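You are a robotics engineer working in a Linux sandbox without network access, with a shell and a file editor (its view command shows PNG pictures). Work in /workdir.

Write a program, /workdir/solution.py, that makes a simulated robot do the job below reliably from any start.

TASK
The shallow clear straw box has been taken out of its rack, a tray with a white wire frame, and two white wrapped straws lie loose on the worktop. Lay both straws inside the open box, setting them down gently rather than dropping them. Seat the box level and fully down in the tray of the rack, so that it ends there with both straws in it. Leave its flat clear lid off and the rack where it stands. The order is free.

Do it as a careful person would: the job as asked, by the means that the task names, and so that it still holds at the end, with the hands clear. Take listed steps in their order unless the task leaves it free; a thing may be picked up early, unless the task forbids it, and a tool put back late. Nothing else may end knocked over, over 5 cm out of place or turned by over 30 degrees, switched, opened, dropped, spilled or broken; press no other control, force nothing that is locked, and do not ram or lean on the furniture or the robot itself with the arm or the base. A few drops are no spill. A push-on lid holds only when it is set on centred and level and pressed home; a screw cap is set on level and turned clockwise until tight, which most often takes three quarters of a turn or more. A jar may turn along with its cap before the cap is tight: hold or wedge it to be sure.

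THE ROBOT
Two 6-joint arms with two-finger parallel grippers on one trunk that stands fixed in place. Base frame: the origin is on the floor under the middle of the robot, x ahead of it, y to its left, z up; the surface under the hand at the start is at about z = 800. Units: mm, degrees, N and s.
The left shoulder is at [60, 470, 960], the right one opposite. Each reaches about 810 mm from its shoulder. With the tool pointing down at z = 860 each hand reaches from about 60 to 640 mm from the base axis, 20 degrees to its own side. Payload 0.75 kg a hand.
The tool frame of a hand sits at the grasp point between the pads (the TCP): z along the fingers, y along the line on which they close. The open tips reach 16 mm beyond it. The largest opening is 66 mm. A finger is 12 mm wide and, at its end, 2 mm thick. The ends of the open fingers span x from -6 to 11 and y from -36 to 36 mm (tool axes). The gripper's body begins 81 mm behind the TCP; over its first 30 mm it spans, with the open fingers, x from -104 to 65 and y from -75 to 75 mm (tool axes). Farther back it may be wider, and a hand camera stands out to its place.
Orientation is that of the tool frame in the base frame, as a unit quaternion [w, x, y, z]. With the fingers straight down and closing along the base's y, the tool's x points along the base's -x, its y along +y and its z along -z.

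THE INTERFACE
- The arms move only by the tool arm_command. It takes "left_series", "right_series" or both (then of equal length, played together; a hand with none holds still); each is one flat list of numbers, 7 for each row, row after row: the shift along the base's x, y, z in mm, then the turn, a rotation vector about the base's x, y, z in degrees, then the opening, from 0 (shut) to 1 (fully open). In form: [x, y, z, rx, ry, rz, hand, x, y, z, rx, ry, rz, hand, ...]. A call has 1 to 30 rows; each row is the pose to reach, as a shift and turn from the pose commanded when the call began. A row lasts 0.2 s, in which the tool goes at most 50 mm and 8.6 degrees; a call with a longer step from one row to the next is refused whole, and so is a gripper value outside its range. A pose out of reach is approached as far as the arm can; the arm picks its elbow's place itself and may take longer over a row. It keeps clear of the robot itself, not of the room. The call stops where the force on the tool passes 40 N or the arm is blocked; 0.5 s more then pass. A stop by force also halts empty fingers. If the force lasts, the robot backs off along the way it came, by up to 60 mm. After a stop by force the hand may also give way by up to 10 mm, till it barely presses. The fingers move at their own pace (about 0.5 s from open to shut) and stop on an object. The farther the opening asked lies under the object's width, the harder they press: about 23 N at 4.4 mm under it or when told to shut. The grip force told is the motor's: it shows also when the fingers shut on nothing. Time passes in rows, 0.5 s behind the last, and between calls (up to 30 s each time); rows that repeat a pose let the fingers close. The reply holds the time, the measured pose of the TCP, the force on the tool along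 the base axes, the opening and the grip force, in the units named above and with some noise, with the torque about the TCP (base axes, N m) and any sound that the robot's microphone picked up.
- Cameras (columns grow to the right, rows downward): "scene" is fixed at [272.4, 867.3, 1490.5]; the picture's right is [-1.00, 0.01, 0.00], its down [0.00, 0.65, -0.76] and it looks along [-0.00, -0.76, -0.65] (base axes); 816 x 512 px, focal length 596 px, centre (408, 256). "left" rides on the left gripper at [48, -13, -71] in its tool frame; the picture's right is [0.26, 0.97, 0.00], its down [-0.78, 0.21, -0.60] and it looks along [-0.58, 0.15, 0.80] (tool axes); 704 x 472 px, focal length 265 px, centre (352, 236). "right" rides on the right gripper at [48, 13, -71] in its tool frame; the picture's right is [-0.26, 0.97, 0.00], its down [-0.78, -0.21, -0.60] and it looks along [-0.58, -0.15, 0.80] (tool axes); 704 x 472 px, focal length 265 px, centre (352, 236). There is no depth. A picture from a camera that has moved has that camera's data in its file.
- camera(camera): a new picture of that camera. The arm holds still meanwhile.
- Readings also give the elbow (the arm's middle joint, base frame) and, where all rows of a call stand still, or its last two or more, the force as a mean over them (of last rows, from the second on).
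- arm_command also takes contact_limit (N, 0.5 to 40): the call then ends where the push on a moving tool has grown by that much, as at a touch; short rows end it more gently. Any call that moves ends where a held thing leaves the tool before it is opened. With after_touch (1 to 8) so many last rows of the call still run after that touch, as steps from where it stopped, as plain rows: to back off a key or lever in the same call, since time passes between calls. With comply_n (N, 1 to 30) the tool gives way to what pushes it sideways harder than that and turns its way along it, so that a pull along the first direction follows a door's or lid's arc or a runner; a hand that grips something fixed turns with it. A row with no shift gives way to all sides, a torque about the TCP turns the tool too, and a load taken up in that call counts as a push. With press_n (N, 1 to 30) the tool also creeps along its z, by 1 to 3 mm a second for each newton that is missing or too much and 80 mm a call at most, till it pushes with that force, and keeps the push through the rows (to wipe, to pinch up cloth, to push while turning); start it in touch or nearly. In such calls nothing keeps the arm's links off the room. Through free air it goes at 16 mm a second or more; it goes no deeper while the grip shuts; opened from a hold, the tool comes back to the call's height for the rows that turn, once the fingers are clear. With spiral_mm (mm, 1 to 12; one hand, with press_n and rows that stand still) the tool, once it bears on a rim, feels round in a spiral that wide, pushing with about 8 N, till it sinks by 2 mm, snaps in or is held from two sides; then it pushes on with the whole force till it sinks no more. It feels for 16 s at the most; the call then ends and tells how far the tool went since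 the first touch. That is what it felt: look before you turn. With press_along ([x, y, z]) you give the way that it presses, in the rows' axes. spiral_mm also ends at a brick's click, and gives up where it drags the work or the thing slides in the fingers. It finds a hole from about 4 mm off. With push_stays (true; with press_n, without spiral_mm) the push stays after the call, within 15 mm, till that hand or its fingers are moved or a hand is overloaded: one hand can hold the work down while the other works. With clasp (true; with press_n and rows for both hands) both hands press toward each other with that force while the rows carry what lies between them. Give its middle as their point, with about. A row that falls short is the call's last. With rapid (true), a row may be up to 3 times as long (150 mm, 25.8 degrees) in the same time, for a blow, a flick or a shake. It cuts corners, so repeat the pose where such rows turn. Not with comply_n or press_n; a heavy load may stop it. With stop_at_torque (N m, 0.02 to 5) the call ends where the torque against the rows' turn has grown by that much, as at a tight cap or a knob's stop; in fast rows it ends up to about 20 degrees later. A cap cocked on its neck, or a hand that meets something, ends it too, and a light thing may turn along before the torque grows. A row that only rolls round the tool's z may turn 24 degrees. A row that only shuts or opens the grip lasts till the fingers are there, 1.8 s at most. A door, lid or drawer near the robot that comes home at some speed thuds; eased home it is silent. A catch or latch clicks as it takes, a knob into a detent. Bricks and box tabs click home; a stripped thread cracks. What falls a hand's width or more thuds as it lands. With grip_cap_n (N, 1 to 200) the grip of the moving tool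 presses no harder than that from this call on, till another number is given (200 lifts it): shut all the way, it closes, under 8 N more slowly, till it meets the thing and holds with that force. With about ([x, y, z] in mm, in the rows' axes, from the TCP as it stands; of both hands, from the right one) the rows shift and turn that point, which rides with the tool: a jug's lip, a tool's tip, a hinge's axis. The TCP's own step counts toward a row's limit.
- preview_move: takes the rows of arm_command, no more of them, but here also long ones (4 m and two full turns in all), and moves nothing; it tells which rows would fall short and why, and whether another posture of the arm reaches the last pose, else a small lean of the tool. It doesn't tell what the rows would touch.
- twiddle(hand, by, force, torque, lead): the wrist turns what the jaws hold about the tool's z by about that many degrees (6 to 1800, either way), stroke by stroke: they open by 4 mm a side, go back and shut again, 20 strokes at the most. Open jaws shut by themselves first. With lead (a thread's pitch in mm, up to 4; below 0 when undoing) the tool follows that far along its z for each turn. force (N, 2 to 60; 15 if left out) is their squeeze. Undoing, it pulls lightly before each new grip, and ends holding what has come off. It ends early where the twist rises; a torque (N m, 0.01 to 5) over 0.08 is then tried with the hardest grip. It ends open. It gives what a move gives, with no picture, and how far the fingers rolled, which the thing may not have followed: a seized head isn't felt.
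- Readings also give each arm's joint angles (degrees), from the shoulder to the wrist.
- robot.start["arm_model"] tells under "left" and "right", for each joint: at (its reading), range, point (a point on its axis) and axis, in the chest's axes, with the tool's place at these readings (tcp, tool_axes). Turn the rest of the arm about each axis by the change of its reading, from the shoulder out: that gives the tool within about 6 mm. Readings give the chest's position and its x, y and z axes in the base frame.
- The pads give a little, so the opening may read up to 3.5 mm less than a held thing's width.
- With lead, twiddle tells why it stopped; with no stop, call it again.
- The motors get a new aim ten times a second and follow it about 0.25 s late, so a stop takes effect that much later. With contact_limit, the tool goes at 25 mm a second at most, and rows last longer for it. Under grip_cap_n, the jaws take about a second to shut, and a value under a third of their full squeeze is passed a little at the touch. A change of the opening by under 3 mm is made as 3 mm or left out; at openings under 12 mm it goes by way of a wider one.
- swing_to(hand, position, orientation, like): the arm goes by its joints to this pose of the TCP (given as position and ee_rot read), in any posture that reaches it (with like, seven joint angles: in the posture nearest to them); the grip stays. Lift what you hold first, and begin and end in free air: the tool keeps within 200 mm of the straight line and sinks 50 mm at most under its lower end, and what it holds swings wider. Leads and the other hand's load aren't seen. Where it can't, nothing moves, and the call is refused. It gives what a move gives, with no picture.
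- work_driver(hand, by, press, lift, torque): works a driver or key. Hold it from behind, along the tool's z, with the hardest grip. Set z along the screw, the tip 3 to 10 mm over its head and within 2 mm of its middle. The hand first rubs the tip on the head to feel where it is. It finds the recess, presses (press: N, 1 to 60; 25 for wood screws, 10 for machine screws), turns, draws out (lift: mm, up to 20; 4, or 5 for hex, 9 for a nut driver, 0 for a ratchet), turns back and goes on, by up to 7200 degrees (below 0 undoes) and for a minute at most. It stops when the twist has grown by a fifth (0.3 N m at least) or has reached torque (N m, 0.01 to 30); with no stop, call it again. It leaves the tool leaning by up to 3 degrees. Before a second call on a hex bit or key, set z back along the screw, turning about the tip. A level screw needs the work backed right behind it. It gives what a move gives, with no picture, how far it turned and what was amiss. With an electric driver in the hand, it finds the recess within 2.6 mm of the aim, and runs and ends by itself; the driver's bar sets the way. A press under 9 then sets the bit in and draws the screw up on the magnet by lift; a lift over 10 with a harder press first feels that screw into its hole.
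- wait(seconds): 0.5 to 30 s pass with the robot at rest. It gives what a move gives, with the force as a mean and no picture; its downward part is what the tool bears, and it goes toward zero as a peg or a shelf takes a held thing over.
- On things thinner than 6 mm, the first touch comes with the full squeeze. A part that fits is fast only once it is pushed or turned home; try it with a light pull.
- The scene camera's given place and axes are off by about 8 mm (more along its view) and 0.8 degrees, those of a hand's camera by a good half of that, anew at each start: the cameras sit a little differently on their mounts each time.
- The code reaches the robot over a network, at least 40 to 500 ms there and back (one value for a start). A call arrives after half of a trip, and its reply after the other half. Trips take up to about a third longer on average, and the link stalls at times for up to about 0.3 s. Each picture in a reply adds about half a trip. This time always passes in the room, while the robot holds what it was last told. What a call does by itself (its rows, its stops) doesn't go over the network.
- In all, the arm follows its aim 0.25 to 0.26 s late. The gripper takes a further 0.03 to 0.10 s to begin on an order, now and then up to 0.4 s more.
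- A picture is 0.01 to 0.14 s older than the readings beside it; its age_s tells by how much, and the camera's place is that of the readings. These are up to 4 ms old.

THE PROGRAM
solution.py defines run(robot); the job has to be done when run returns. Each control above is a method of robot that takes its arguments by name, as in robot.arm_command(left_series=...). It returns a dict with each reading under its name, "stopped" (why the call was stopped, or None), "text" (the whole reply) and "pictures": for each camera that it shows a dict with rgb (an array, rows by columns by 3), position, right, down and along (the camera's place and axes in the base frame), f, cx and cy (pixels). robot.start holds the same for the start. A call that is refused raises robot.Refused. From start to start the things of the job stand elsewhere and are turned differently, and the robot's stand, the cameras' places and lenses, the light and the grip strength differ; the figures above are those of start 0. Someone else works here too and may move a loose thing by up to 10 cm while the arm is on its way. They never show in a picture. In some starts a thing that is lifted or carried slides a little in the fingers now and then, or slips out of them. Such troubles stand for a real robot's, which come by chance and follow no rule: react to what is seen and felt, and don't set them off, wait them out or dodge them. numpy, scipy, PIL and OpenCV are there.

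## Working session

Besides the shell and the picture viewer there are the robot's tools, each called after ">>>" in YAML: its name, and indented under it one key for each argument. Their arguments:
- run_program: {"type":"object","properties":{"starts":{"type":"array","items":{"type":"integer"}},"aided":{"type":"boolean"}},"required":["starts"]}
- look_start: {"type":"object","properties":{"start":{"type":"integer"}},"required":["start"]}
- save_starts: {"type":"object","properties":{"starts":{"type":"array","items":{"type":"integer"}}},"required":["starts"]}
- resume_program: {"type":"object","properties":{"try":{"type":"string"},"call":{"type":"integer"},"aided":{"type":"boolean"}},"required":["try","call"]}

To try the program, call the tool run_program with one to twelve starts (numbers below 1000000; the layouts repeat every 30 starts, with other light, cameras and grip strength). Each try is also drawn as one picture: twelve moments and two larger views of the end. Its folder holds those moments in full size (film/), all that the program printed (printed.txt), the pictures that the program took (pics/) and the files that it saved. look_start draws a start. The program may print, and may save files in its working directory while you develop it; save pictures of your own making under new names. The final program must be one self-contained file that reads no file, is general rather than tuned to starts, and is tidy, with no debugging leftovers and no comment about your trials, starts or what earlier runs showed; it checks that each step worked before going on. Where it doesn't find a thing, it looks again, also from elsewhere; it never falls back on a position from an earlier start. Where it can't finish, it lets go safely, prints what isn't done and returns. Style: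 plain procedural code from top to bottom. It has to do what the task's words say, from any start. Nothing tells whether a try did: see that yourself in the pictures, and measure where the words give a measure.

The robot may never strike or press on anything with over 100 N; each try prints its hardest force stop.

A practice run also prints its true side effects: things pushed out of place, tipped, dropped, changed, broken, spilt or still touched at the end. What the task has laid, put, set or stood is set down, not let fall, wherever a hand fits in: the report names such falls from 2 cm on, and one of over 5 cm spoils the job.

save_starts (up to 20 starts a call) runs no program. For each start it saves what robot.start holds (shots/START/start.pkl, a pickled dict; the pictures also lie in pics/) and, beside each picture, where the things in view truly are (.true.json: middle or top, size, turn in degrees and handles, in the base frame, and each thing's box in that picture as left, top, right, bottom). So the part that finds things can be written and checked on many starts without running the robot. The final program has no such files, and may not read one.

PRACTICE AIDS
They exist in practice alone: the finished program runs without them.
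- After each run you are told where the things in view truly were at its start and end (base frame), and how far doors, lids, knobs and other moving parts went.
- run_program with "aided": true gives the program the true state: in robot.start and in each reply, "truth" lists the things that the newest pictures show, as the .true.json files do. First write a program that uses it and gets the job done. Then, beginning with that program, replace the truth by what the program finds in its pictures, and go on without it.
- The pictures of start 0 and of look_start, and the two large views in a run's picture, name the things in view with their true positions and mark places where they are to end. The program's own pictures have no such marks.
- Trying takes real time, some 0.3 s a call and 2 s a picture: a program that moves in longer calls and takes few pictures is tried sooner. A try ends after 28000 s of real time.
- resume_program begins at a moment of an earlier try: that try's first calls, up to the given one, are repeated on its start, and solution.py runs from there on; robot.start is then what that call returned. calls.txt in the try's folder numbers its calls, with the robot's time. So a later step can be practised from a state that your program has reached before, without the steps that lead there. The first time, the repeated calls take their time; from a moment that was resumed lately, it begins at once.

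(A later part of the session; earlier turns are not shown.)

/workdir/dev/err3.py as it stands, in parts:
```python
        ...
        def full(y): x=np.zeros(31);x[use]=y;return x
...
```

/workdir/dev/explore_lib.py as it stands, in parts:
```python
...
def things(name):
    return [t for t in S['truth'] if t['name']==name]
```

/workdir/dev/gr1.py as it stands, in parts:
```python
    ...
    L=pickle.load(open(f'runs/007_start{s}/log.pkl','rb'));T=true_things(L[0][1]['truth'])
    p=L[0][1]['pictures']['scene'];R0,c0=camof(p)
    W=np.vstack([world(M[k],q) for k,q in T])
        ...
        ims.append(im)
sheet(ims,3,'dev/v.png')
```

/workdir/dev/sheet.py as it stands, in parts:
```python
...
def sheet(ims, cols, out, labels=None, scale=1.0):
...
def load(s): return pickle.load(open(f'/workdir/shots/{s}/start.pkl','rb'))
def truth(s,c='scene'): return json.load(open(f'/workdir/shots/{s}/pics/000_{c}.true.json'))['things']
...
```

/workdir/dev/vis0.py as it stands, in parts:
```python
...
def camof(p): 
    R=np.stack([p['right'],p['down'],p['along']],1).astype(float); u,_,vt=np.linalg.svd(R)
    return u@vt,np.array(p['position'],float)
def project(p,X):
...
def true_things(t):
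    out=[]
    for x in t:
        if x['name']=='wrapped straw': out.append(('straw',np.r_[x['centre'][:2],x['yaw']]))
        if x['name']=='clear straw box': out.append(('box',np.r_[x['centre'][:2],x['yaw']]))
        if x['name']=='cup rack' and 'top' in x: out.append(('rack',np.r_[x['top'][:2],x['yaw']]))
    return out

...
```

```bash
mkdir -p /workdir/src; cd /workdir; cat > src/a_head.py <<'E'
"""Lay two straws in the clear box and seat the box in the tray of its rack.

One Kalman filter holds the errors of the cameras and the arms together with the poses of the things.
Edge models of the things, fitted to the pictures, keep it up to date, and each move is planned from it.
Units are mm, degrees and N. A pose is (x, y, z, yaw, pitch, roll). A hand's frame is the tool frame
turned over, so that its z points up when the fingers point down; a thing's frame lies under its middle.
"""
from types import SimpleNamespace

import cv2
import numpy as np
from numpy.linalg import inv, norm
from scipy import ndimage
from scipy.spatial.transform import Rotation

HANDS = ("left", "right")
STRAWS = ("first straw", "second straw")
THINGS = ("rack", "box") + STRAWS

TABLE = 800.0
WORKTOP = np.array([[190.0, -400.0], [570.0, 500.0]])   # the free strip between the front edge and the sink
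FLOOR = 4.0                                             # height of the tray's floor, and of the box's
OPEN = 66.0
TIP = 15.7                                              # reach of the fingertips beyond the TCP

SHOULDER = {"left": np.array([60.0, 470.0, 960.0]), "right": np.array([60.0, -470.0, 960.0])}
UPPER_ARM, FOREARM, HAND = 305.9, 300.0, 199.7

# The rack's wires: two posts, the top bar and five pegs, which point to the open side (x).
WIRES = ([((-69, y, 4), (-69, y, 200)) for y in (-15, 85)] + [((-69, -65, 201), (-69, 137, 201))]
         + [((-69, y, 201), (0, y, 202)) for y in (-65, -15, 36, 85, 137)])

# Half width, half length and height of the outline by which a thing is sought.
OUTLINE = {"rack": (77.5, 100.5, 18.0), "box": (58.6, 87.7, 39.1), "straw": (5.6, 78.8, 4.2)}

# Where each part of the filter's state lies. An arm has six joint offsets and a shift of its base;
# its wobble is what these don't explain at the present posture.
PARTS = [("scene", 6)] + [(name, 6) for name in THINGS]
PARTS += [(f"{hand} {part}", size) for hand in HANDS
          for part, size in (("joints", 6), ("base", 3), ("wobble", 6), ("mount", 6))]
ENDS = np.cumsum([size for _, size in PARTS])
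AT = {name: slice(end - size, end) for (name, size), end in zip(PARTS, ENDS)}
WOBBLE = np.array([1.0, 1.0, 1.0, 0.15, 0.2, 0.2])


# ---------------------------------------------------------------- geometry

def frame(pose):
    """The 4 x 4 transforms of poses."""
    pose = np.asarray(pose, float)
    angles = np.radians(np.moveaxis(pose[..., 3:], -1, 0))
    (ca, cb, cc), (sa, sb, sc) = np.cos(angles), np.sin(angles)
    T = np.zeros(pose.shape[:-1] + (4, 4))
    T[..., 0, 0], T[..., 0, 1], T[..., 0, 2] = ca * cb, ca * sb * sc - sa * cc, ca * sb * cc + sa * sc
    T[..., 1, 0], T[..., 1, 1], T[..., 1, 2] = sa * cb, sa * sb * sc + ca * cc, sa * sb * cc - ca * sc
    T[..., 2, 0], T[..., 2, 1], T[..., 2, 2] = -sb, cb * sc, cb * cc
    T[..., :3, 3], T[..., 3, 3] = pose[..., :3], 1
    return T


def pose_of(T):
    """The poses of transforms."""
    angles = [np.arctan2(T[..., 1, 0], T[..., 0, 0]), -np.arcsin(np.clip(T[..., 2, 0], -1, 1)),
              np.arctan2(T[..., 2, 1], T[..., 2, 2])]
    return np.concatenate([T[..., :3, 3], np.degrees(np.stack(angles, -1))], -1)


def poses(*columns):
    """Poses from six columns, each a number or an array."""
    return np.stack(np.broadcast_arrays(*columns), -1).astype(float)


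def carry(T, points):
    """Points (n x 3) carried by transforms."""
    return points @ np.swapaxes(T[..., :3, :3], -1, -2) + T[..., None, :3, 3]


def wrap(angle, period=360):
    return (angle + period / 2) % period - period / 2


def corners(low, high):
    return np.array([[x, y, z] for x in (low[0], high[0]) for y in (low[1], high[1]) for z in (low[2], high[2])], float)


def kind(name):
    return name.split()[-1]


FLIP = frame([0, 0, 0, 0, 180, 0])


def links(hand, q):
    """The frames of upper arm, forearm and hand at the joint angles q."""
    q = np.moveaxis(q, -1, 0)
    upper = frame(poses(*SHOULDER[hand], q[0], q[1], 0))
    fore = upper @ frame(poses(0, 0, UPPER_ARM, 0, q[2], 0))
    return upper, fore, fore @ frame(poses(0, 0, FOREARM, q[3], q[4], 0)) @ frame(poses(0, 0, HAND, q[5], 180, 0))


def joints(hand, T):
    """The joint angles, elbow up, that bring a hand to T. The arm is straight where T is out of reach."""
    x, y, z = np.moveaxis(T[..., :3, 3] + HAND * T[..., :3, 2] - SHOULDER[hand], -1, 0)
    span = np.sqrt(x * x + y * y + z * z)
    rise = np.arccos(np.clip((UPPER_ARM**2 + span**2 - FOREARM**2) / (2 * UPPER_ARM * span), -1, 1))
    bend = np.arccos(np.clip((span**2 - UPPER_ARM**2 - FOREARM**2) / (2 * UPPER_ARM * FOREARM), -1, 1))
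    waist, lift, elbow = np.degrees([np.arctan2(y, x), np.arctan2(np.hypot(x, y), z) - rise, bend])
    M = np.swapaxes(frame(poses(0, 0, 0, waist, lift + elbow, 0)), -1, -2) @ T @ FLIP
    wrist = np.degrees([np.arctan2(M[..., 1, 2], M[..., 0, 2]), np.arccos(np.clip(M[..., 2, 2], -1, 1)),
                        np.arctan2(M[..., 2, 1], -M[..., 2, 0])])
    return poses(waist, lift, elbow, *wrist)


def arm_shapes(opening):
    """An arm as rounded boxes: the link (upper arm, forearm, hand), two corners and a radius. The fingertips come last."""
    half = opening / 2
    return [(0, (0, 0, 0), (0, 0, UPPER_ARM), 35), (1, (0, 0, 0), (0, 0, FOREARM), 30),
            (2, (0, 0, 130), (0, 0, 195), 37), (2, (-23, -66, 90), (23, 66, 98), 10),
            (2, (20, -15, 100), (100, 15, 135), 10), (2, (-56, -18, 70), (-30, 18, 85), 10),
            (2, (-14, -half - 22, 32), (14, half + 22, 80), 8),
            (2, (-12, half, -TIP), (8, half + 7, 25), 0), (2, (-12, -half - 7, -TIP), (8, -half, 25), 0)]


# ---------------------------------------------------------------- the belief

def read_frame(reply, hand):
    """A hand's frame as the motors read it."""
    w, x, y, z = reply[f"{hand}_ee_rot"]
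    T = np.eye(4)
    T[:3, :3], T[:3, 3] = Rotation.from_quat([x, y, z, w]).as_matrix(), reply[f"{hand}_position"]
    return T @ FLIP


def given_frame(picture):
    """A camera's frame as its picture gives it."""
    T = np.eye(4)
    T[:3, :3] = Rotation.from_matrix(np.stack([picture[k] for k in ("right", "down", "along")], 1)).as_matrix()
    T[:3, 3] = picture["position"]
    return T


def hand_frame(x, hand, q):
    """Where a hand truly is under the state x, when its joints read q."""
    T = links(hand, q + x[..., AT[f"{hand} joints"]])[2] @ frame(x[..., AT[f"{hand} wobble"]])
    T[..., :3, 3] += x[..., AT[f"{hand} base"]]
    return T


def joints_for(s, hand, pose):
    """What the joints have to read for a hand to be truly at these poses."""
    T = frame(pose) @ inv(frame(s.x[AT[f"{hand} wobble"]]))
    T[..., :3, 3] -= s.x[AT[f"{hand} base"]]
    return joints(hand, T) - s.x[AT[f"{hand} joints"]]


def place(s, name, x=None):
    """The frame of a hand or a thing. The state of a held thing is its pose in the hand."""
    x = s.x if x is None else x
    if name in HANDS:
        return hand_frame(x, name, s.q[name])
    T = frame(x[..., AT[name]])
    return place(s, s.held[name], x) @ T if name in s.held else T


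def camera_frame(s, camera, x):
    if camera == "scene":
        return s.mount[camera] @ frame(x[..., AT["scene"]])
    return place(s, camera, x) @ s.mount[camera] @ frame(x[..., AT[f"{camera} mount"]])


def slopes(function, x):
    """The Jacobian of a function of the state."""
    return (function(x + 1e-3 * np.eye(len(x))) - function(x)).T / 1e-3


def observe(s, misfit, sigma):
    """Take in the knowledge that a function of the state is zero, within sigma."""
    H = slopes(misfit, s.x)
    gain = s.P @ H.T @ inv(H @ s.P @ H.T + np.diag(np.square(sigma)))
    s.x, s.P = s.x - gain @ misfit(s.x), s.P - gain @ H @ s.P


def reset(x, P, part, value, sigma):
    """A copy of a state and its covariance with one part begun anew."""
    x, P = x.copy(), P.copy()
    x[AT[part]] = value
    P[AT[part]], P[:, AT[part]] = 0, 0
    P[AT[part], AT[part]] = np.diag(np.square(sigma))
    return x, P


def doubt(s, part, sigma):
    s.P[AT[part], AT[part]] += np.diag(np.square(sigma))


def first_belief(robot):
    """All that is known before any picture is looked at."""
    start = robot.start
    s = SimpleNamespace(robot=robot, reply=start, x=np.zeros(ENDS[-1]), P=np.eye(ENDS[-1]), held={}, known=set(),
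                        sure=set(), q={}, command={}, sag={}, opening={}, random=np.random.default_rng(0),
                        mount={"scene": given_frame(start["pictures"]["scene"])})
    doubt(s, "scene", [7, 7, 10, 0, 0, 0])
    s.P[3:6, 3:6] *= 0.5**2
    for hand in HANDS:
        T = read_frame(start, hand)
        s.q[hand] = s.command[hand] = joints(hand, T)
        s.sag[hand], s.opening[hand] = np.zeros(6), OPEN
        s.mount[hand] = inv(T) @ given_frame(start["pictures"][hand])
        for part, sigma in (("joints", [1.5, 0.7, 0.7, 4, 2, 4]), ("base", [6, 6, 3]), ("wobble", WOBBLE),
                            ("mount", [4, 4, 4, 0.3, 0.3, 0.3])):
            s.x, s.P = reset(s.x, s.P, f"{hand} {part}", 0, sigma)
        observe(s, lambda x: place(s, hand, x)[..., :3, 3] - T[:3, 3], [4, 4, 2])
    return s


E
cat > src/b_vision.py <<'E'
# ---------------------------------------------------------------- edge models

def line(a, b, pieces, ridge=False, bulge=0.0, other=0.5, slop=0.4, chance=0.8, foot=(0, 0, 0)):
    """A straight edge as rows of: start, end, the step down to the foot that forms the outline on the
    camera's side, whether it is a thin bright ridge or a step, how far the outline bulges beyond the line,
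    the weight of the unusual contrast, the slop in mm and the chance that a piece shows."""
    p = np.linspace(a, b, pieces + 1)
    return [np.r_[p[i], p[i + 1], foot, ridge, bulge, other, slop, chance] for i in range(pieces)]


def ring(hx, hy, radius, z, pieces, foot=(0, 0), **look):
    """A level rectangle with round corners; pieces counts long sides, short sides and corners."""
    rows = []
    for k in range(4):
        R = frame([0, 0, 0, 90 * k, 0, 0])[:3, :3]
        u, v = (hy, hx) if k % 2 else (hx, hy)
        rows += line(R @ [u, radius - v, z], R @ [u, v - radius, z], pieces[k % 2], foot=R @ [foot[0], 0, foot[1]], **look)
        rows += line(R @ [u - 0.09 * radius, v - 0.515 * radius, z], R @ [u - 0.515 * radius, v - 0.09 * radius, z],
                     pieces[2], foot=R @ [0.7 * foot[0], 0.7 * foot[0], foot[1]], **look)
    return rows


def rod(a, b, pieces, radius):
    look = dict(bulge=radius, other=0.7, slop=0.3, chance=0.65)
    return line(a, b, pieces, **look) + line(b, a, pieces, **look)


def edge_models():
    box = ring(58.6, 87.7, 11.2, 39.1, (6, 4, 1), ridge=True, other=0.4, slop=0.35, chance=0.7)
    box += ring(60, 89, 12.2, 39.5, (4, 3, 0), foot=(-0.4, -35.7), other=0.6, slop=1.0, chance=0.5)
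    rack = ring(77, 100, 23.2, 18.7, (6, 4, 1), foot=(-5.4, -15.7), bulge=1.2, other=0.6)
    rack += rod((-69, -15, 30), (-69, -15, 190), 3, 3) + rod((-69, 85, 30), (-69, 85, 190), 3, 3)
    rack += rod((-69, -48, 200.6), (-69, 118, 200.6), 4, 3.7)
    for y, radius in ((-64.3, 3.7), (-15, 3.2), (36, 3.2), (85, 3.2), (137, 3.7)):
        rack += rod((-50, y, 200), (-13, y, 202.7), 1, radius)
    straw, fingers = [], []
    for side in (1, -1):
        look = dict(bulge=2.1, other=0.4, chance=0.9)
        straw += line((3.5 * side, -73.7 * side, 4.2), (3.5 * side, 73.7 * side, 4.2), 4, slop=0.6, **look)
        straw += line((4 * side, 76.7 * side, 4.2), (-4 * side, 76.7 * side, 4.2), 1, **look)
        for a, b, pieces in (((-14.5, 47.46, 14), (-8.27, 35.97, -15), 5), ((-6.5, 33, -15.65), (0.9, 33, -15.65), 2),
                             ((1.9, 33.2, -15), (19.17, 37.75, 35), 6)):
            ends = np.array([a, b]) * [1, side, 1]
            fingers += line(*ends[::side], pieces, other=0.15, slop=0.08)
    return {"box": np.array(box), "rack": np.array(rack), "straw": np.array(straw),
            "left": np.array(fingers), "right": np.array(fingers)}


EDGES = edge_models()
RIDGE, BULGE, OTHER, SLOP, CHANCE = range(9, 14)


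def outline(T, edges, use_foot=None):
    """The ends of a model's edges in a camera's frame, and which of them lie at the foot."""
    top = edges[:, :6].reshape(-1, 2, 3)
    top, foot = carry(T, top), carry(T, top + edges[:, None, 6:9])
    if use_foot is None:
        use_foot = np.sum(np.cross(top[:, 0], top[:, 1]) * foot[:, 0], 1) > 1e-3
    ends = np.where(use_foot[:, None, None], foot, top)
    outward = np.cross(ends[:, 0], ends[:, 1])
    return ends + (outward * (edges[:, BULGE] / norm(outward, axis=1))[:, None])[:, None], use_foot


# ---------------------------------------------------------------- fitting a model to a picture

def pixels(view, points):
    return view.centre + view.f * points[..., :2] / np.maximum(points[..., 2:], 3)


def make_view(s, camera, picture):
    """A grey picture in which the robot is blanked out; taken marks the edges that are accounted for."""
    grey = picture["rgb"].astype(np.float32) @ np.float32([0.33, 0.42, 0.25])
    view = SimpleNamespace(camera=camera, f=picture["f"], centre=np.array([picture["cx"], picture["cy"]]) - 0.5,
                           whole=grey, taken=np.zeros_like(grey))
    view.grain = 5 * np.percentile(np.abs(np.diff(cv2.GaussianBlur(grey, (0, 0), 0.9), axis=0)), 35)
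    to_camera = inv(camera_frame(s, camera, s.x))
    hidden = np.zeros(grey.shape, np.uint8)
    for hand in HANDS:
        opening = s.reply[f"{hand}_opening"]
        frames = links(hand, joints(hand, place(s, hand)))
        if hand == camera:
            finger = ([(-8.3, 3, -TIP), (2, 0, -TIP), (-8.3, 0, -TIP), (26, 6, 55), (-20, 24, 40), (26, 60, 55)],
                      [(-24, 6, 35), (-25, 40, 35), (20, 6, 55), (-20, 6, 58), (-25, 52, 58), (-15, 8, 18), (-15, 20, 18)])
            bodies = [(2, (np.array(part) + [0, opening / 2, 0]) * [1, side, 1]) for part in finger for side in (1, -1)]
        else:
            bodies = [(link, corners(np.subtract(low, radius), np.add(high, radius)))
                      for link, low, high, radius in arm_shapes(opening)]
        for link, points in bodies:
            points = carry(to_camera @ frames[link], points)
            if points[:, 2].max() > 3:
                cv2.fillConvexPoly(hidden, cv2.convexHull(pixels(view, points).astype(np.int32)), 1)
    view.grey = np.where(cv2.dilate(hidden, np.ones((5, 5), np.uint8)), np.float32("nan"), grey)
    return view


def edge_peaks(view, grey, ends, normal, edges, scale, reach):
    """For each piece of edge: the offsets of likely edges across it, how much each stands out among its
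    neighbours, and whether the piece itself is in plain view."""
    step, most, window = 0.5, 10, max(reach, 20)
    offsets = np.arange(-window - 10, window + 10.1, step)
    along = np.linspace(ends[:, 0], ends[:, 1], 25, axis=1)[:, 1::2]
    grid = (along[:, :, None] + normal[:, None, None] * offsets[:, None]).astype(np.float32).reshape(-1, len(offsets), 2)
    profiles, taken = (cv2.remap(image, grid, None, cv2.INTER_LINEAR, borderValue=np.nan).reshape(len(ends), 12, -1).mean(1)
                       for image in (grey, view.taken))
    rises = ndimage.gaussian_filter1d(profiles, 0.9 / step, order=1, axis=1, truncate=3) * 2.3 / step
    noise = view.grain / np.sqrt(np.clip(norm(ends[:, 1] - ends[:, 0], axis=1) / 3, 1, 12)) + 0.25
    found, gain, seen = np.zeros((len(ends), most)), np.zeros((len(ends), most)), np.zeros(len(ends), bool)
    for i, (rise, edge) in enumerate(zip(rises, edges)):
        if edge[RIDGE]:
            half = np.clip(scale[i], 1.1, 6)
            up, down = np.interp(offsets - half, offsets, rise), -np.interp(offsets + half, offsets, rise)
            strength = np.maximum(up + down, -edge[OTHER] * (up + down)) / 2 - 0.15 * np.abs(up - down)
        else:
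            strength = np.maximum(rise, -edge[OTHER] * rise)
        plain = np.isfinite(strength) & (np.abs(offsets) <= window) & (taken[i] < 0.7)
        seen[i] = plain[np.abs(offsets) <= 1].all()
        r = np.where(plain, strength / noise[i], np.inf)
        k = 1 + np.flatnonzero((r[1:-1] > r[:-2]) & (r[1:-1] >= r[2:]) & plain[1:-1] & (r[1:-1] > 1))
        rivals = np.sum(np.minimum(r[k] / r[k, None], 1)**3, 1) - 1
        rarity = 1 / (0.2 / r[k]**2 + 0.004 + rivals / max(plain.sum() * step, 20))
        best = np.argsort(-rarity * (np.abs(offsets[k]) <= reach))[:most]
        k = k[best]
        found[i, :len(k)] = offsets[k] + step / 2 * (r[k - 1] - r[k + 1]) / (r[k - 1] - 2 * r[k] + r[k + 1])
        gain[i, :len(k)] = rarity[best] * edge[CHANCE] / (1 - edge[CHANCE])
    return found, gain, seen


def pair_up(J, found, gain, mean, cov, sigma, beam):
    """Beam search for the likeliest choice of one peak, or none, for each piece of edge."""
    mean, cov, score, picks = mean[None], cov[None], np.zeros(1), np.full((1, len(J)), -1)
    for i in np.argsort(-np.log1p(gain.max(1)) * np.random.default_rng(beam).uniform(0.3, 1, len(J))):
        lever = cov @ J[i]
        variance = lever @ J[i] + sigma[i]**2
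        miss = found[i] - (mean @ J[i])[:, None]
        like = gain[i] * np.exp(-0.5 * miss**2 / variance[:, None]) / np.sqrt(2 * np.pi * variance)[:, None]
        like = np.c_[like, np.ones(len(like))]
        settled = (variance < 2 * sigma[i]**2 + 0.5)[:, None]
        like = np.where(settled, (like == like.max(1, keepdims=True)) * like.sum(1, keepdims=True), like)
        total = (score[:, None] + np.log(like + 1e-300)).ravel()
        kept = np.argsort(-total)[:beam]
        kept = kept[total[kept] > total[kept[0]] - 25]
        parent, peak = np.divmod(kept, like.shape[1])
        peak[peak == found.shape[1]] = -1
        pull = lever[parent] * ((peak >= 0) / variance[parent])[:, None]
        mean, cov = mean[parent] + pull * miss[parent, peak, None], cov[parent] - pull[:, :, None] * lever[parent, None]
        score, picks = total[kept], picks[parent]
        picks[:, i] = peak
    return mean[0], picks[0]


def fit(s, view, name, x, P, near=False):
    """Fit a thing's edges, or the open fingers', to a view; near says that the guess is right to a few pixels.
    Gives the log odds of the fit, the share of the model in plain view, and the state that follows from it."""
    def sight(states):
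        return inv(camera_frame(s, view.camera, states)) @ place(s, name, states)

    edges, unit = EDGES[kind(name)], np.eye(6)
    grey = 60 * np.log(view.whole + 30) if name in HANDS else view.grey
    root, back = np.linalg.cholesky(P), inv(sight(x))
    basis = root @ np.linalg.svd(slopes(lambda y: pose_of(back @ sight(y)), x) @ root, full_matrices=False)[2].T
    z, info = np.zeros(6), 0 * unit
    for turn in range(4):
        sights = sight(x + np.vstack([z, z + 1e-3 * unit]) @ basis.T)
        ends, use_foot = outline(sights[0], edges)
        uv = pixels(view, ends)
        length = norm(uv[:, 1] - uv[:, 0], axis=1)
        use = (ends[..., 2].min(1) > 15) & (length > 2.5) & np.all(np.abs(uv.mean(1) - view.centre) < view.centre + 10, 1)
        if use.sum() < 4:
            return SimpleNamespace(score=0.0, share=0.0, x=x, P=P)
        uv, middle = uv[use], uv[use].mean(1)
        normal = (uv[:, 1] - uv[:, 0])[:, ::-1] * [1, -1] / length[use, None]
        J = np.stack([np.sum((pixels(view, outline(T, edges, use_foot)[0][use]).mean(1) - middle) * normal, 1) / 1e-3
                      for T in sights[1:]], 1)
        cov = inv(unit + (near * J.T @ J / (1.5 * len(J)) if turn == 0 else info / (400 if turn == 1 else 40)))
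        spread = np.sqrt(np.sum(J @ cov * J, 1))
        scale = np.hypot(view.f, np.sum((middle - view.centre) * normal, 1)) / ends[use, :, 2].mean(1)
        found, gain, seen = edge_peaks(view, grey, uv, normal, edges[use], scale, int(np.clip(3 * spread.max(), 6, 60)))
        sigma = np.sqrt(0.25**2 + (edges[use, SLOP] * scale * (1 + use_foot[use]))**2 + (0.09 * spread)**2)
        step, picks = pair_up(J, found, gain, -cov @ z, cov, sigma, 600 if turn == 0 else 100)
        offset = found[np.arange(len(J)), picks]
        for _ in range(4):
            weight = (picks >= 0) / (sigma**2 + (offset - J @ step)**2 / 4)
            info = J.T @ (J * weight[:, None])
            step = np.linalg.solve(unit + info, J.T @ (weight * offset) - z)
        z = z + step
    like = np.sum(gain * np.exp(-0.5 * ((found - (J @ step)[:, None]) / sigma[:, None])**2), 1) / (2.5 * sigma)
    score = np.sum(seen * np.log((1 - edges[use, CHANCE]) * (1 + like))) - z @ z / 2 - np.linalg.slogdet(unit + info)[1] / 2
    return SimpleNamespace(score=score, share=seen.sum() / len(edges), x=x + basis @ z,
                           P=P - basis @ (unit - inv(unit + info / 2)) @ basis.T)


# ---------------------------------------------------------------- seeking a thing

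def sweep(s, view, name, area):
    """The most promising poses of a thing that lies on the worktop, within an area."""
    hx, hy, height = OUTLINE[kind(name)]
    cell = 1.87
    nx, ny = round(hx / cell), round(hy / cell)
    middle = area.mean(0)
    to_camera = inv(camera_frame(s, view.camera, s.x))
    lens = np.array([[view.f, 0, view.centre[0]], [0, view.f, view.centre[1]], [0, 0, 1]])
    blur = np.clip(0.4 * cell * view.f / norm(to_camera @ [*middle, TABLE, 1]), 0.5, 2)
    images = cv2.merge([cv2.GaussianBlur(view.grey, (0, 0), blur), cv2.dilate(view.taken, np.ones((3, 3)))])
    found = []
    for yaw in np.arange(0, 180, 2.5):
        T = frame([*middle, TABLE + height, yaw, 0, 0])
        size = ((np.abs(T[:2, :2].T) @ (area[1] - middle) + [hx, hy]) / cell).astype(int) + 6
        cells = np.array([[cell, 0, -cell * size[0]], [0, cell, -cell * size[1]], [0, 0, 0], [0, 0, 1]])
        flat, taken = cv2.split(cv2.warpPerspective(images, lens @ (to_camera @ T @ cells)[:3], tuple(2 * size + 1),
                                                    flags=cv2.INTER_LINEAR | cv2.WARP_INVERSE_MAP, borderValue=(np.nan, 0)))
        total = 0
        for axis, half, length in ((1, nx, ny), (0, ny, nx)):
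            along = lambda n: (1, n) if axis else (n, 1)
            rise = np.gradient(flat, axis=axis)
            plain = cv2.blur((np.isfinite(rise) & (taken < 0.5)).astype(np.float32), along(5)) > 0.3
            rise = np.abs(cv2.blur(np.nan_to_num(rise), along(min(9, 2 * length - 1))))
            rise /= rise + 2 * cv2.blur(rise, (15, 15)) + 0.2 * view.grain + 0.2
            rise = cv2.dilate(np.where(plain, rise, np.float32(0.2)), np.ones(along(3)))
            side = np.log(cv2.blur(rise, along(2 * int(0.85 * length) + 1)) + 0.05) * np.sqrt(length)
            total = total + np.roll(side, half, axis) + np.roll(side, -half, axis)
        v, u = np.nonzero(total == cv2.dilate(total, np.ones((7, 7))))
        spots = (T @ cells @ [u, v, np.ones(len(u))])[:2].T
        within = np.all((spots > area[0]) & (spots < area[1]), 1)
        found.append(np.c_[total[v, u], spots, np.full(len(u), yaw)][within])
    found, best = np.vstack(found), []
    while len(found) and len(best) < 6:
        _, x, y, yaw = found[found[:, 0].argmax()]
        best.append([x, y, TABLE, yaw, 0, 0])
        found = found[(np.hypot(found[:, 1] - x, found[:, 2] - y) > 15) | (np.abs(wrap(found[:, 3] - yaw, 180)) > 10)]
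    return np.array(best).reshape(-1, 6)


def seek(s, view, name, area):
    """Fits of a thing at its most promising poses."""
    guesses = sweep(s, view, name, area)
    if name == "rack":
        guesses = np.vstack([guesses, guesses + [0, 0, 0, 180, 0, 0]])
    return [fit(s, view, name, *reset(s.x, s.P, name, guess, [30, 30, 0.4, 20, 0.3, 0.3]), near=True) for guess in guesses]


def mark_taken(s, view, name):
    ends = outline(inv(camera_frame(s, view.camera, s.x)) @ place(s, name), EDGES[kind(name)])[0]
    for a, b in pixels(view, ends[ends[..., 2].min(1) > 15]):
        cv2.line(view.taken, np.round(a).astype(int), np.round(b).astype(int), 1, 3)


E
cat > dev/tv1.py <<'E'
import sys,time; sys.path.insert(0,'dev')
from sheet import load,truth,sheet
from vis0 import true_things
exec(open('src/a_head.py').read()+open('src/b_vision.py').read())
np.set_printoptions(suppress=True,linewidth=220,precision=1)
def err(s,name,T,x):
    p=pose_of(place(s,name,x));best=None
    for k,q in T:
        if k==kind(name):
            e=np.r_[p[:2]-q[:2],wrap(p[3]-q[2],360 if k=='rack' else 180)]
            if best is None or norm(e)<norm(best):best=e
    return best
for st in map(int,sys.argv[1:]):
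    d=load(st);T=true_things(truth(st));s=first_belief(SimpleNamespace(start=d));o=[]
    for h in HANDS:
        v=make_view(s,h,d['pictures'][h]);f=fit(s,v,h,s.x,s.P);s.x,s.P=f.x,f.P;o.append('%s %d'%(h[0],f.score))
    v=make_view(s,'scene',d['pictures']['scene']);t=time.time()
    for n in THINGS:
        F=seek(s,v,n,WORKTOP);E=[err(s,n,T,f.x) for f in F];ok=[norm(e[:2])<32 and abs(e[2])<3 for e in E]
        k=np.argmax([f.score for f in F]);f=F[k]
        o.append('%s %s %d(%.1f) #%d wrong %d'%(n[:5],'ok' if ok[k] else 'BAD',f.score,f.share,k,max([g.score for g,b in zip(F,ok) if not b]+[-99])))
        if ok[k]: s.x,s.P=f.x,f.P;mark_taken(s,v,n)
    print(st,' | '.join(o),'%.1fs'%(time.time()-t),flush=True)
E
export OMP_NUM_THREADS=1 OPENBLAS_NUM_THREADS=1; python dev/tv1.py $(seq 0 19) > dev/o1.txt 2>&1 & python dev/tv1.py $(seq 20 39) > dev/o2.txt 2>&1; wait; cat dev/o1.txt dev/o2.txt
```

```text
0 l 65 | r 69 | rack ok 125(0.9) #6 wrong 76 | box ok 111(1.0) #0 wrong 49 | first ok 36(1.0) #1 wrong 17 | secon ok 34(1.0) #0 wrong 18 4.1s
1 l 87 | r 53 | rack ok 146(1.0) #6 wrong 83 | box BAD 51(1.0) #1 wrong 51 | first ok 23(1.0) #0 wrong 12 | secon ok 22(1.0) #0 wrong 12 4.4s
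2 l 88 | r 85 | rack ok 155(1.0) #6 wrong 82 | box ok 100(0.9) #0 wrong 53 | first ok 37(1.0) #0 wrong 24 | secon BAD 26(1.0) #5 wrong 26 3.8s
3 l 69 | r 58 | rack ok 110(1.0) #7 wrong 55 | box ok 103(1.0) #0 wrong 47 | first ok 33(1.0) #1 wrong 15 | secon ok 32(1.0) #0 wrong 16 4.1s
4 l 82 | r 67 | rack ok 139(0.9) #10 wrong 43 | box ok 118(1.0) #0 wrong 34 | first ok 32(1.0) #1 wrong 18 | secon ok 32(1.0) #0 wrong 17 4.1s
5 l 102 | r 60 | rack ok 145(1.0) #0 wrong 69 | box ok 103(1.0) #0 wrong 57 | first ok 36(1.0) #1 wrong 11 | secon ok 36(1.0) #0 wrong 10 4.0s
6 l 80 | r 65 | rack ok 183(1.0) #0 wrong 84 | box ok 92(1.0) #1 wrong 34 | first ok 35(1.0) #0 wrong -99 | secon ok 30(1.0) #1 wrong 17 4.0s
7 l 69 | r 69 | rack ok 136(0.8) #0 wrong 77 | box ok 59(1.0) #0 wrong 39 | first ok 34(1.0) #0 wrong 6 | secon ok 13(1.0) #1 wrong 5 4.2s
8 l 74 | r 47 | rack ok 177(1.0) #0 wrong 93 | box ok 114(1.0) #0 wrong 41 | first ok 34(1.0) #0 wrong 15 | secon ok 31(1.0) #0 wrong 13 4.0s
9 l 74 | r 79 | rack ok 115(0.9) #6 wrong 76 | box ok 135(1.0) #0 wrong 43 | first ok 36(1.0) #1 wrong 15 | secon ok 34(1.0) #0 wrong 14 3.9s
10 l 75 | r 81 | rack ok 195(1.0) #6 wrong 85 | box ok 116(0.9) #0 wrong 21 | first ok 30(1.0) #2 wrong 12 | secon ok 36(1.0) #1 wrong 12 3.9s
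11 l 70 | r 75 | rack BAD 31(0.6) #9 wrong 31 | box BAD 49(1.0) #0 wrong 49 | first ok 14(1.0) #3 wrong 12 | secon BAD 14(1.0) #1 wrong 14 4.6s
12 l 78 | r 67 | rack ok 204(1.0) #0 wrong 92 | box ok 93(1.0) #1 wrong 55 | first ok 34(1.0) #0 wrong -99 | secon ok 21(1.0) #0 wrong 8 4.0s
13 l 82 | r 75 | rack ok 156(1.0) #6 wrong 70 | box ok 67(1.0) #0 wrong 55 | first ok 32(1.0) #0 wrong -99 | secon ok 32(1.0) #0 wrong 30 4.0s
14 l 70 | r 68 | rack ok 136(1.0) #6 wrong 48 | box ok 92(0.9) #0 wrong 43 | first ok 37(1.0) #0 wrong 30 | secon ok 36(1.0) #0 wrong 29 4.0s
15 l 83 | r 76 | rack ok 202(1.0) #0 wrong 98 | box ok 55(1.0) #0 wrong 30 | first ok 34(1.0) #0 wrong 18 | secon ok 29(1.0) #1 wrong 18 4.1s
16 l 81 | r 69 | rack ok 148(1.0) #0 wrong 56 | box ok 83(1.0) #2 wrong 56 | first ok 33(1.0) #1 wrong 16 | secon ok 32(1.0) #0 wrong 14 4.1s
17 l 68 | r 70 | rack ok 158(1.0) #0 wrong 58 | box ok 67(1.0) #0 wrong 23 | first ok 35(1.0) #1 wrong -99 | secon ok 34(1.0) #0 wrong 15 4.1s
18 l 88 | r 65 | rack ok 136(1.0) #6 wrong 66 | box ok 90(0.8) #0 wrong 20 | first ok 38(1.0) #0 wrong 27 | secon ok 33(0.9) #0 wrong 27 3.8s
19 l 90 | r 53 | rack ok 189(1.0) #0 wrong 77 | box ok 56(1.0) #0 wrong 28 | first ok 33(1.0) #0 wrong -99 | secon ok 33(1.0) #0 wrong 15 4.1s
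20 l 89 | r 56 | rack ok 119(0.6) #1 wrong 92 | box ok 60(1.0) #0 wrong 47 | first ok 29(1.0) #0 wrong 10 | secon ok 28(1.0) #0 wrong 13 4.5s
21 l 77 | r 65 | rack ok 90(0.6) #0 wrong 81 | box ok 94(1.0) #0 wrong 23 | first ok 33(1.0) #0 wrong 28 | secon ok 32(1.0) #0 wrong 26 4.5s
22 l 60 | r 63 | rack BAD 26(0.9) #10 wrong 26 | box ok 108(0.9) #0 wrong 38 | first ok 35(1.0) #1 wrong 5 | secon BAD 5(1.0) #1 wrong 5 4.7s
23 l 84 | r 76 | rack ok 181(0.9) #0 wrong 82 | box ok 57(1.0) #1 wrong 17 | first ok 33(1.0) #0 wrong -99 | secon ok 31(1.0) #0 wrong 13 4.3s
24 l 80 | r 74 | rack ok 128(1.0) #6 wrong 58 | box ok 99(1.0) #0 wrong 35 | first ok 34(1.0) #0 wrong -99 | secon ok 34(1.0) #0 wrong 6 4.0s
25 l 79 | r 66 | rack ok 84(0.5) #2 wrong 64 | box ok 107(0.9) #1 wrong 31 | first ok 37(1.0) #1 wrong -99 | secon ok 35(1.0) #0 wrong 28 3.9s
26 l 81 | r 86 | rack ok 160(1.0) #4 wrong 68 | box ok 101(0.9) #0 wrong 54 | first ok 36(1.0) #1 wrong 21 | secon ok 37(1.0) #0 wrong 19 4.1s
27 l 57 | r 78 | rack ok 130(1.0) #0 wrong 76 | box ok 72(0.9) #0 wrong 14 | first ok 35(1.0) #1 wrong 14 | secon ok 34(1.0) #0 wrong 13 4.1s
28 l 72 | r 71 | rack ok 155(1.0) #6 wrong 74 | box ok 138(1.0) #0 wrong -99 | first ok 35(1.0) #1 wrong 20 | secon ok 34(1.0) #0 wrong 3 4.2s
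29 l 76 | r 61 | rack ok 159(1.0) #0 wrong 58 | box ok 52(1.0) #0 wrong 43 | first ok 33(1.0) #0 wrong 24 | secon ok 33(1.0) #0 wrong 16 4.1s
30 l 86 | r 54 | rack ok 184(1.0) #6 wrong 86 | box ok 113(0.9) #0 wrong 30 | first ok 34(1.0) #0 wrong 1 | secon BAD 27(1.0) #4 wrong 27 3.9s
31 l 95 | r 54 | rack ok 108(1.0) #8 wrong 66 | box ok 105(1.0) #0 wrong 50 | first ok 35(1.0) #1 wrong 15 | secon ok 34(1.0) #0 wrong 16 3.7s
32 l 86 | r 78 | rack ok 154(0.9) #6 wrong 84 | box ok 115(1.0) #0 wrong 38 | first ok 16(1.0) #0 wrong 4 | secon ok 15(1.0) #1 wrong 6 4.2s
33 l 62 | r 78 | rack ok 125(1.0) #6 wrong 62 | box ok 84(1.0) #0 wrong 36 | first ok 33(1.0) #1 wrong 19 | secon ok 33(1.0) #0 wrong 17 3.9s
34 l 80 | r 73 | rack ok 105(0.7) #10 wrong 59 | box ok 55(1.0) #0 wrong 19 | first ok 33(1.0) #0 wrong 11 | secon ok 33(1.0) #0 wrong 12 4.1s
35 l 78 | r 68 | rack ok 93(0.5) #0 wrong 77 | box ok 58(1.0) #3 wrong 46 | first ok 34(1.0) #0 wrong 19 | secon ok 18(1.0) #1 wrong 12 4.2s
36 l 80 | r 66 | rack ok 123(1.0) #0 wrong 95 | box ok 64(0.6) #2 wrong 20 | first ok 37(1.0) #0 wrong -99 | secon ok 37(1.0) #0 wrong -99 3.9s
37 l 66 | r 63 | rack ok 130(1.0) #0 wrong 78 | box ok 74(1.0) #0 wrong 27 | first ok 35(1.0) #1 wrong 13 | secon ok 34(1.0) #0 wrong 12 4.1s
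38 l 79 | r 43 | rack ok 164(1.0) #0 wrong 91 | box ok 66(1.0) #1 wrong 53 | first ok 16(1.0) #1 wrong 1 | secon ok 11(1.0) #0 wrong 9 3.9s
39 l 75 | r 78 | rack ok 152(1.0) #6 wrong 78 | box ok 69(1.0) #0 wrong 29 | first ok 35(1.0) #0 wrong 16 | secon ok 25(1.0) #0 wrong 15 4.0s
```

```bash
cd /workdir; cat > dev/tv2.py <<'E'
import sys,time; sys.path.insert(0,'dev')
from sheet import load,truth,sheet
from vis0 import true_things
exec(open('src/a_head.py').read()+open('src/b_vision.py').read())
exec(open('dev/tv1.py').read().split('np.set_printoptions')[1].split('\n',1)[1].split('for st in')[0])
def drawfit(im,s,v,n,x,col,txt=''):
    e=outline(inv(camera_frame(s,v.camera,x))@place(s,n,x),EDGES[kind(n)])[0];e=e[e[...,2].min(1)>15];uv=pixels(v,e)
    for a,b in uv:
        a,b=a+(b-a)*.25,a+(b-a)*.75;cv2.line(im,(a*16).astype(int),(b*16).astype(int),col,1,cv2.LINE_AA,4)
    if len(uv):cv2.putText(im,txt,uv[0,0].astype(int),0,.45,col,1,cv2.LINE_AA)
ims=[]
for st in map(int,sys.argv[1:]):
    d=load(st);T=true_things(truth(st));s=first_belief(SimpleNamespace(start=d));o=[]
    v=make_view(s,'scene',d['pictures']['scene']);im=d['pictures']['scene']['rgb'].copy();im[np.isnan(v.grey),2]=160
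    for n in THINGS:
        F=seek(s,v,n,WORKTOP);E=[err(s,n,T,f.x) for f in F];ok=[norm(e[:2])<32 and abs(e[2])<3 for e in E]
        k=np.argmax([f.score for f in F]);f=F[k]
        drawfit(im,s,v,n,f.x,(0,255,0) if ok[k] else (255,0,0),'%d'%f.score)
        if n==STRAWS[1]:
            for g,b in zip(F,ok):
                if not b and g.score>20: drawfit(im,s,v,n,g.x,(255,160,0),'%d'%g.score)
        if ok[k]: s.x,s.P=f.x,f.P;mark_taken(s,v,n)
    ims.append(im)
sheet(ims,2,'dev/v.png',sys.argv[1:])
E
export OMP_NUM_THREADS=1 OPENBLAS_NUM_THREADS=1; python dev/tv2.py 1 2 11 13 14 22 30 21
```

```text
(no output)
```

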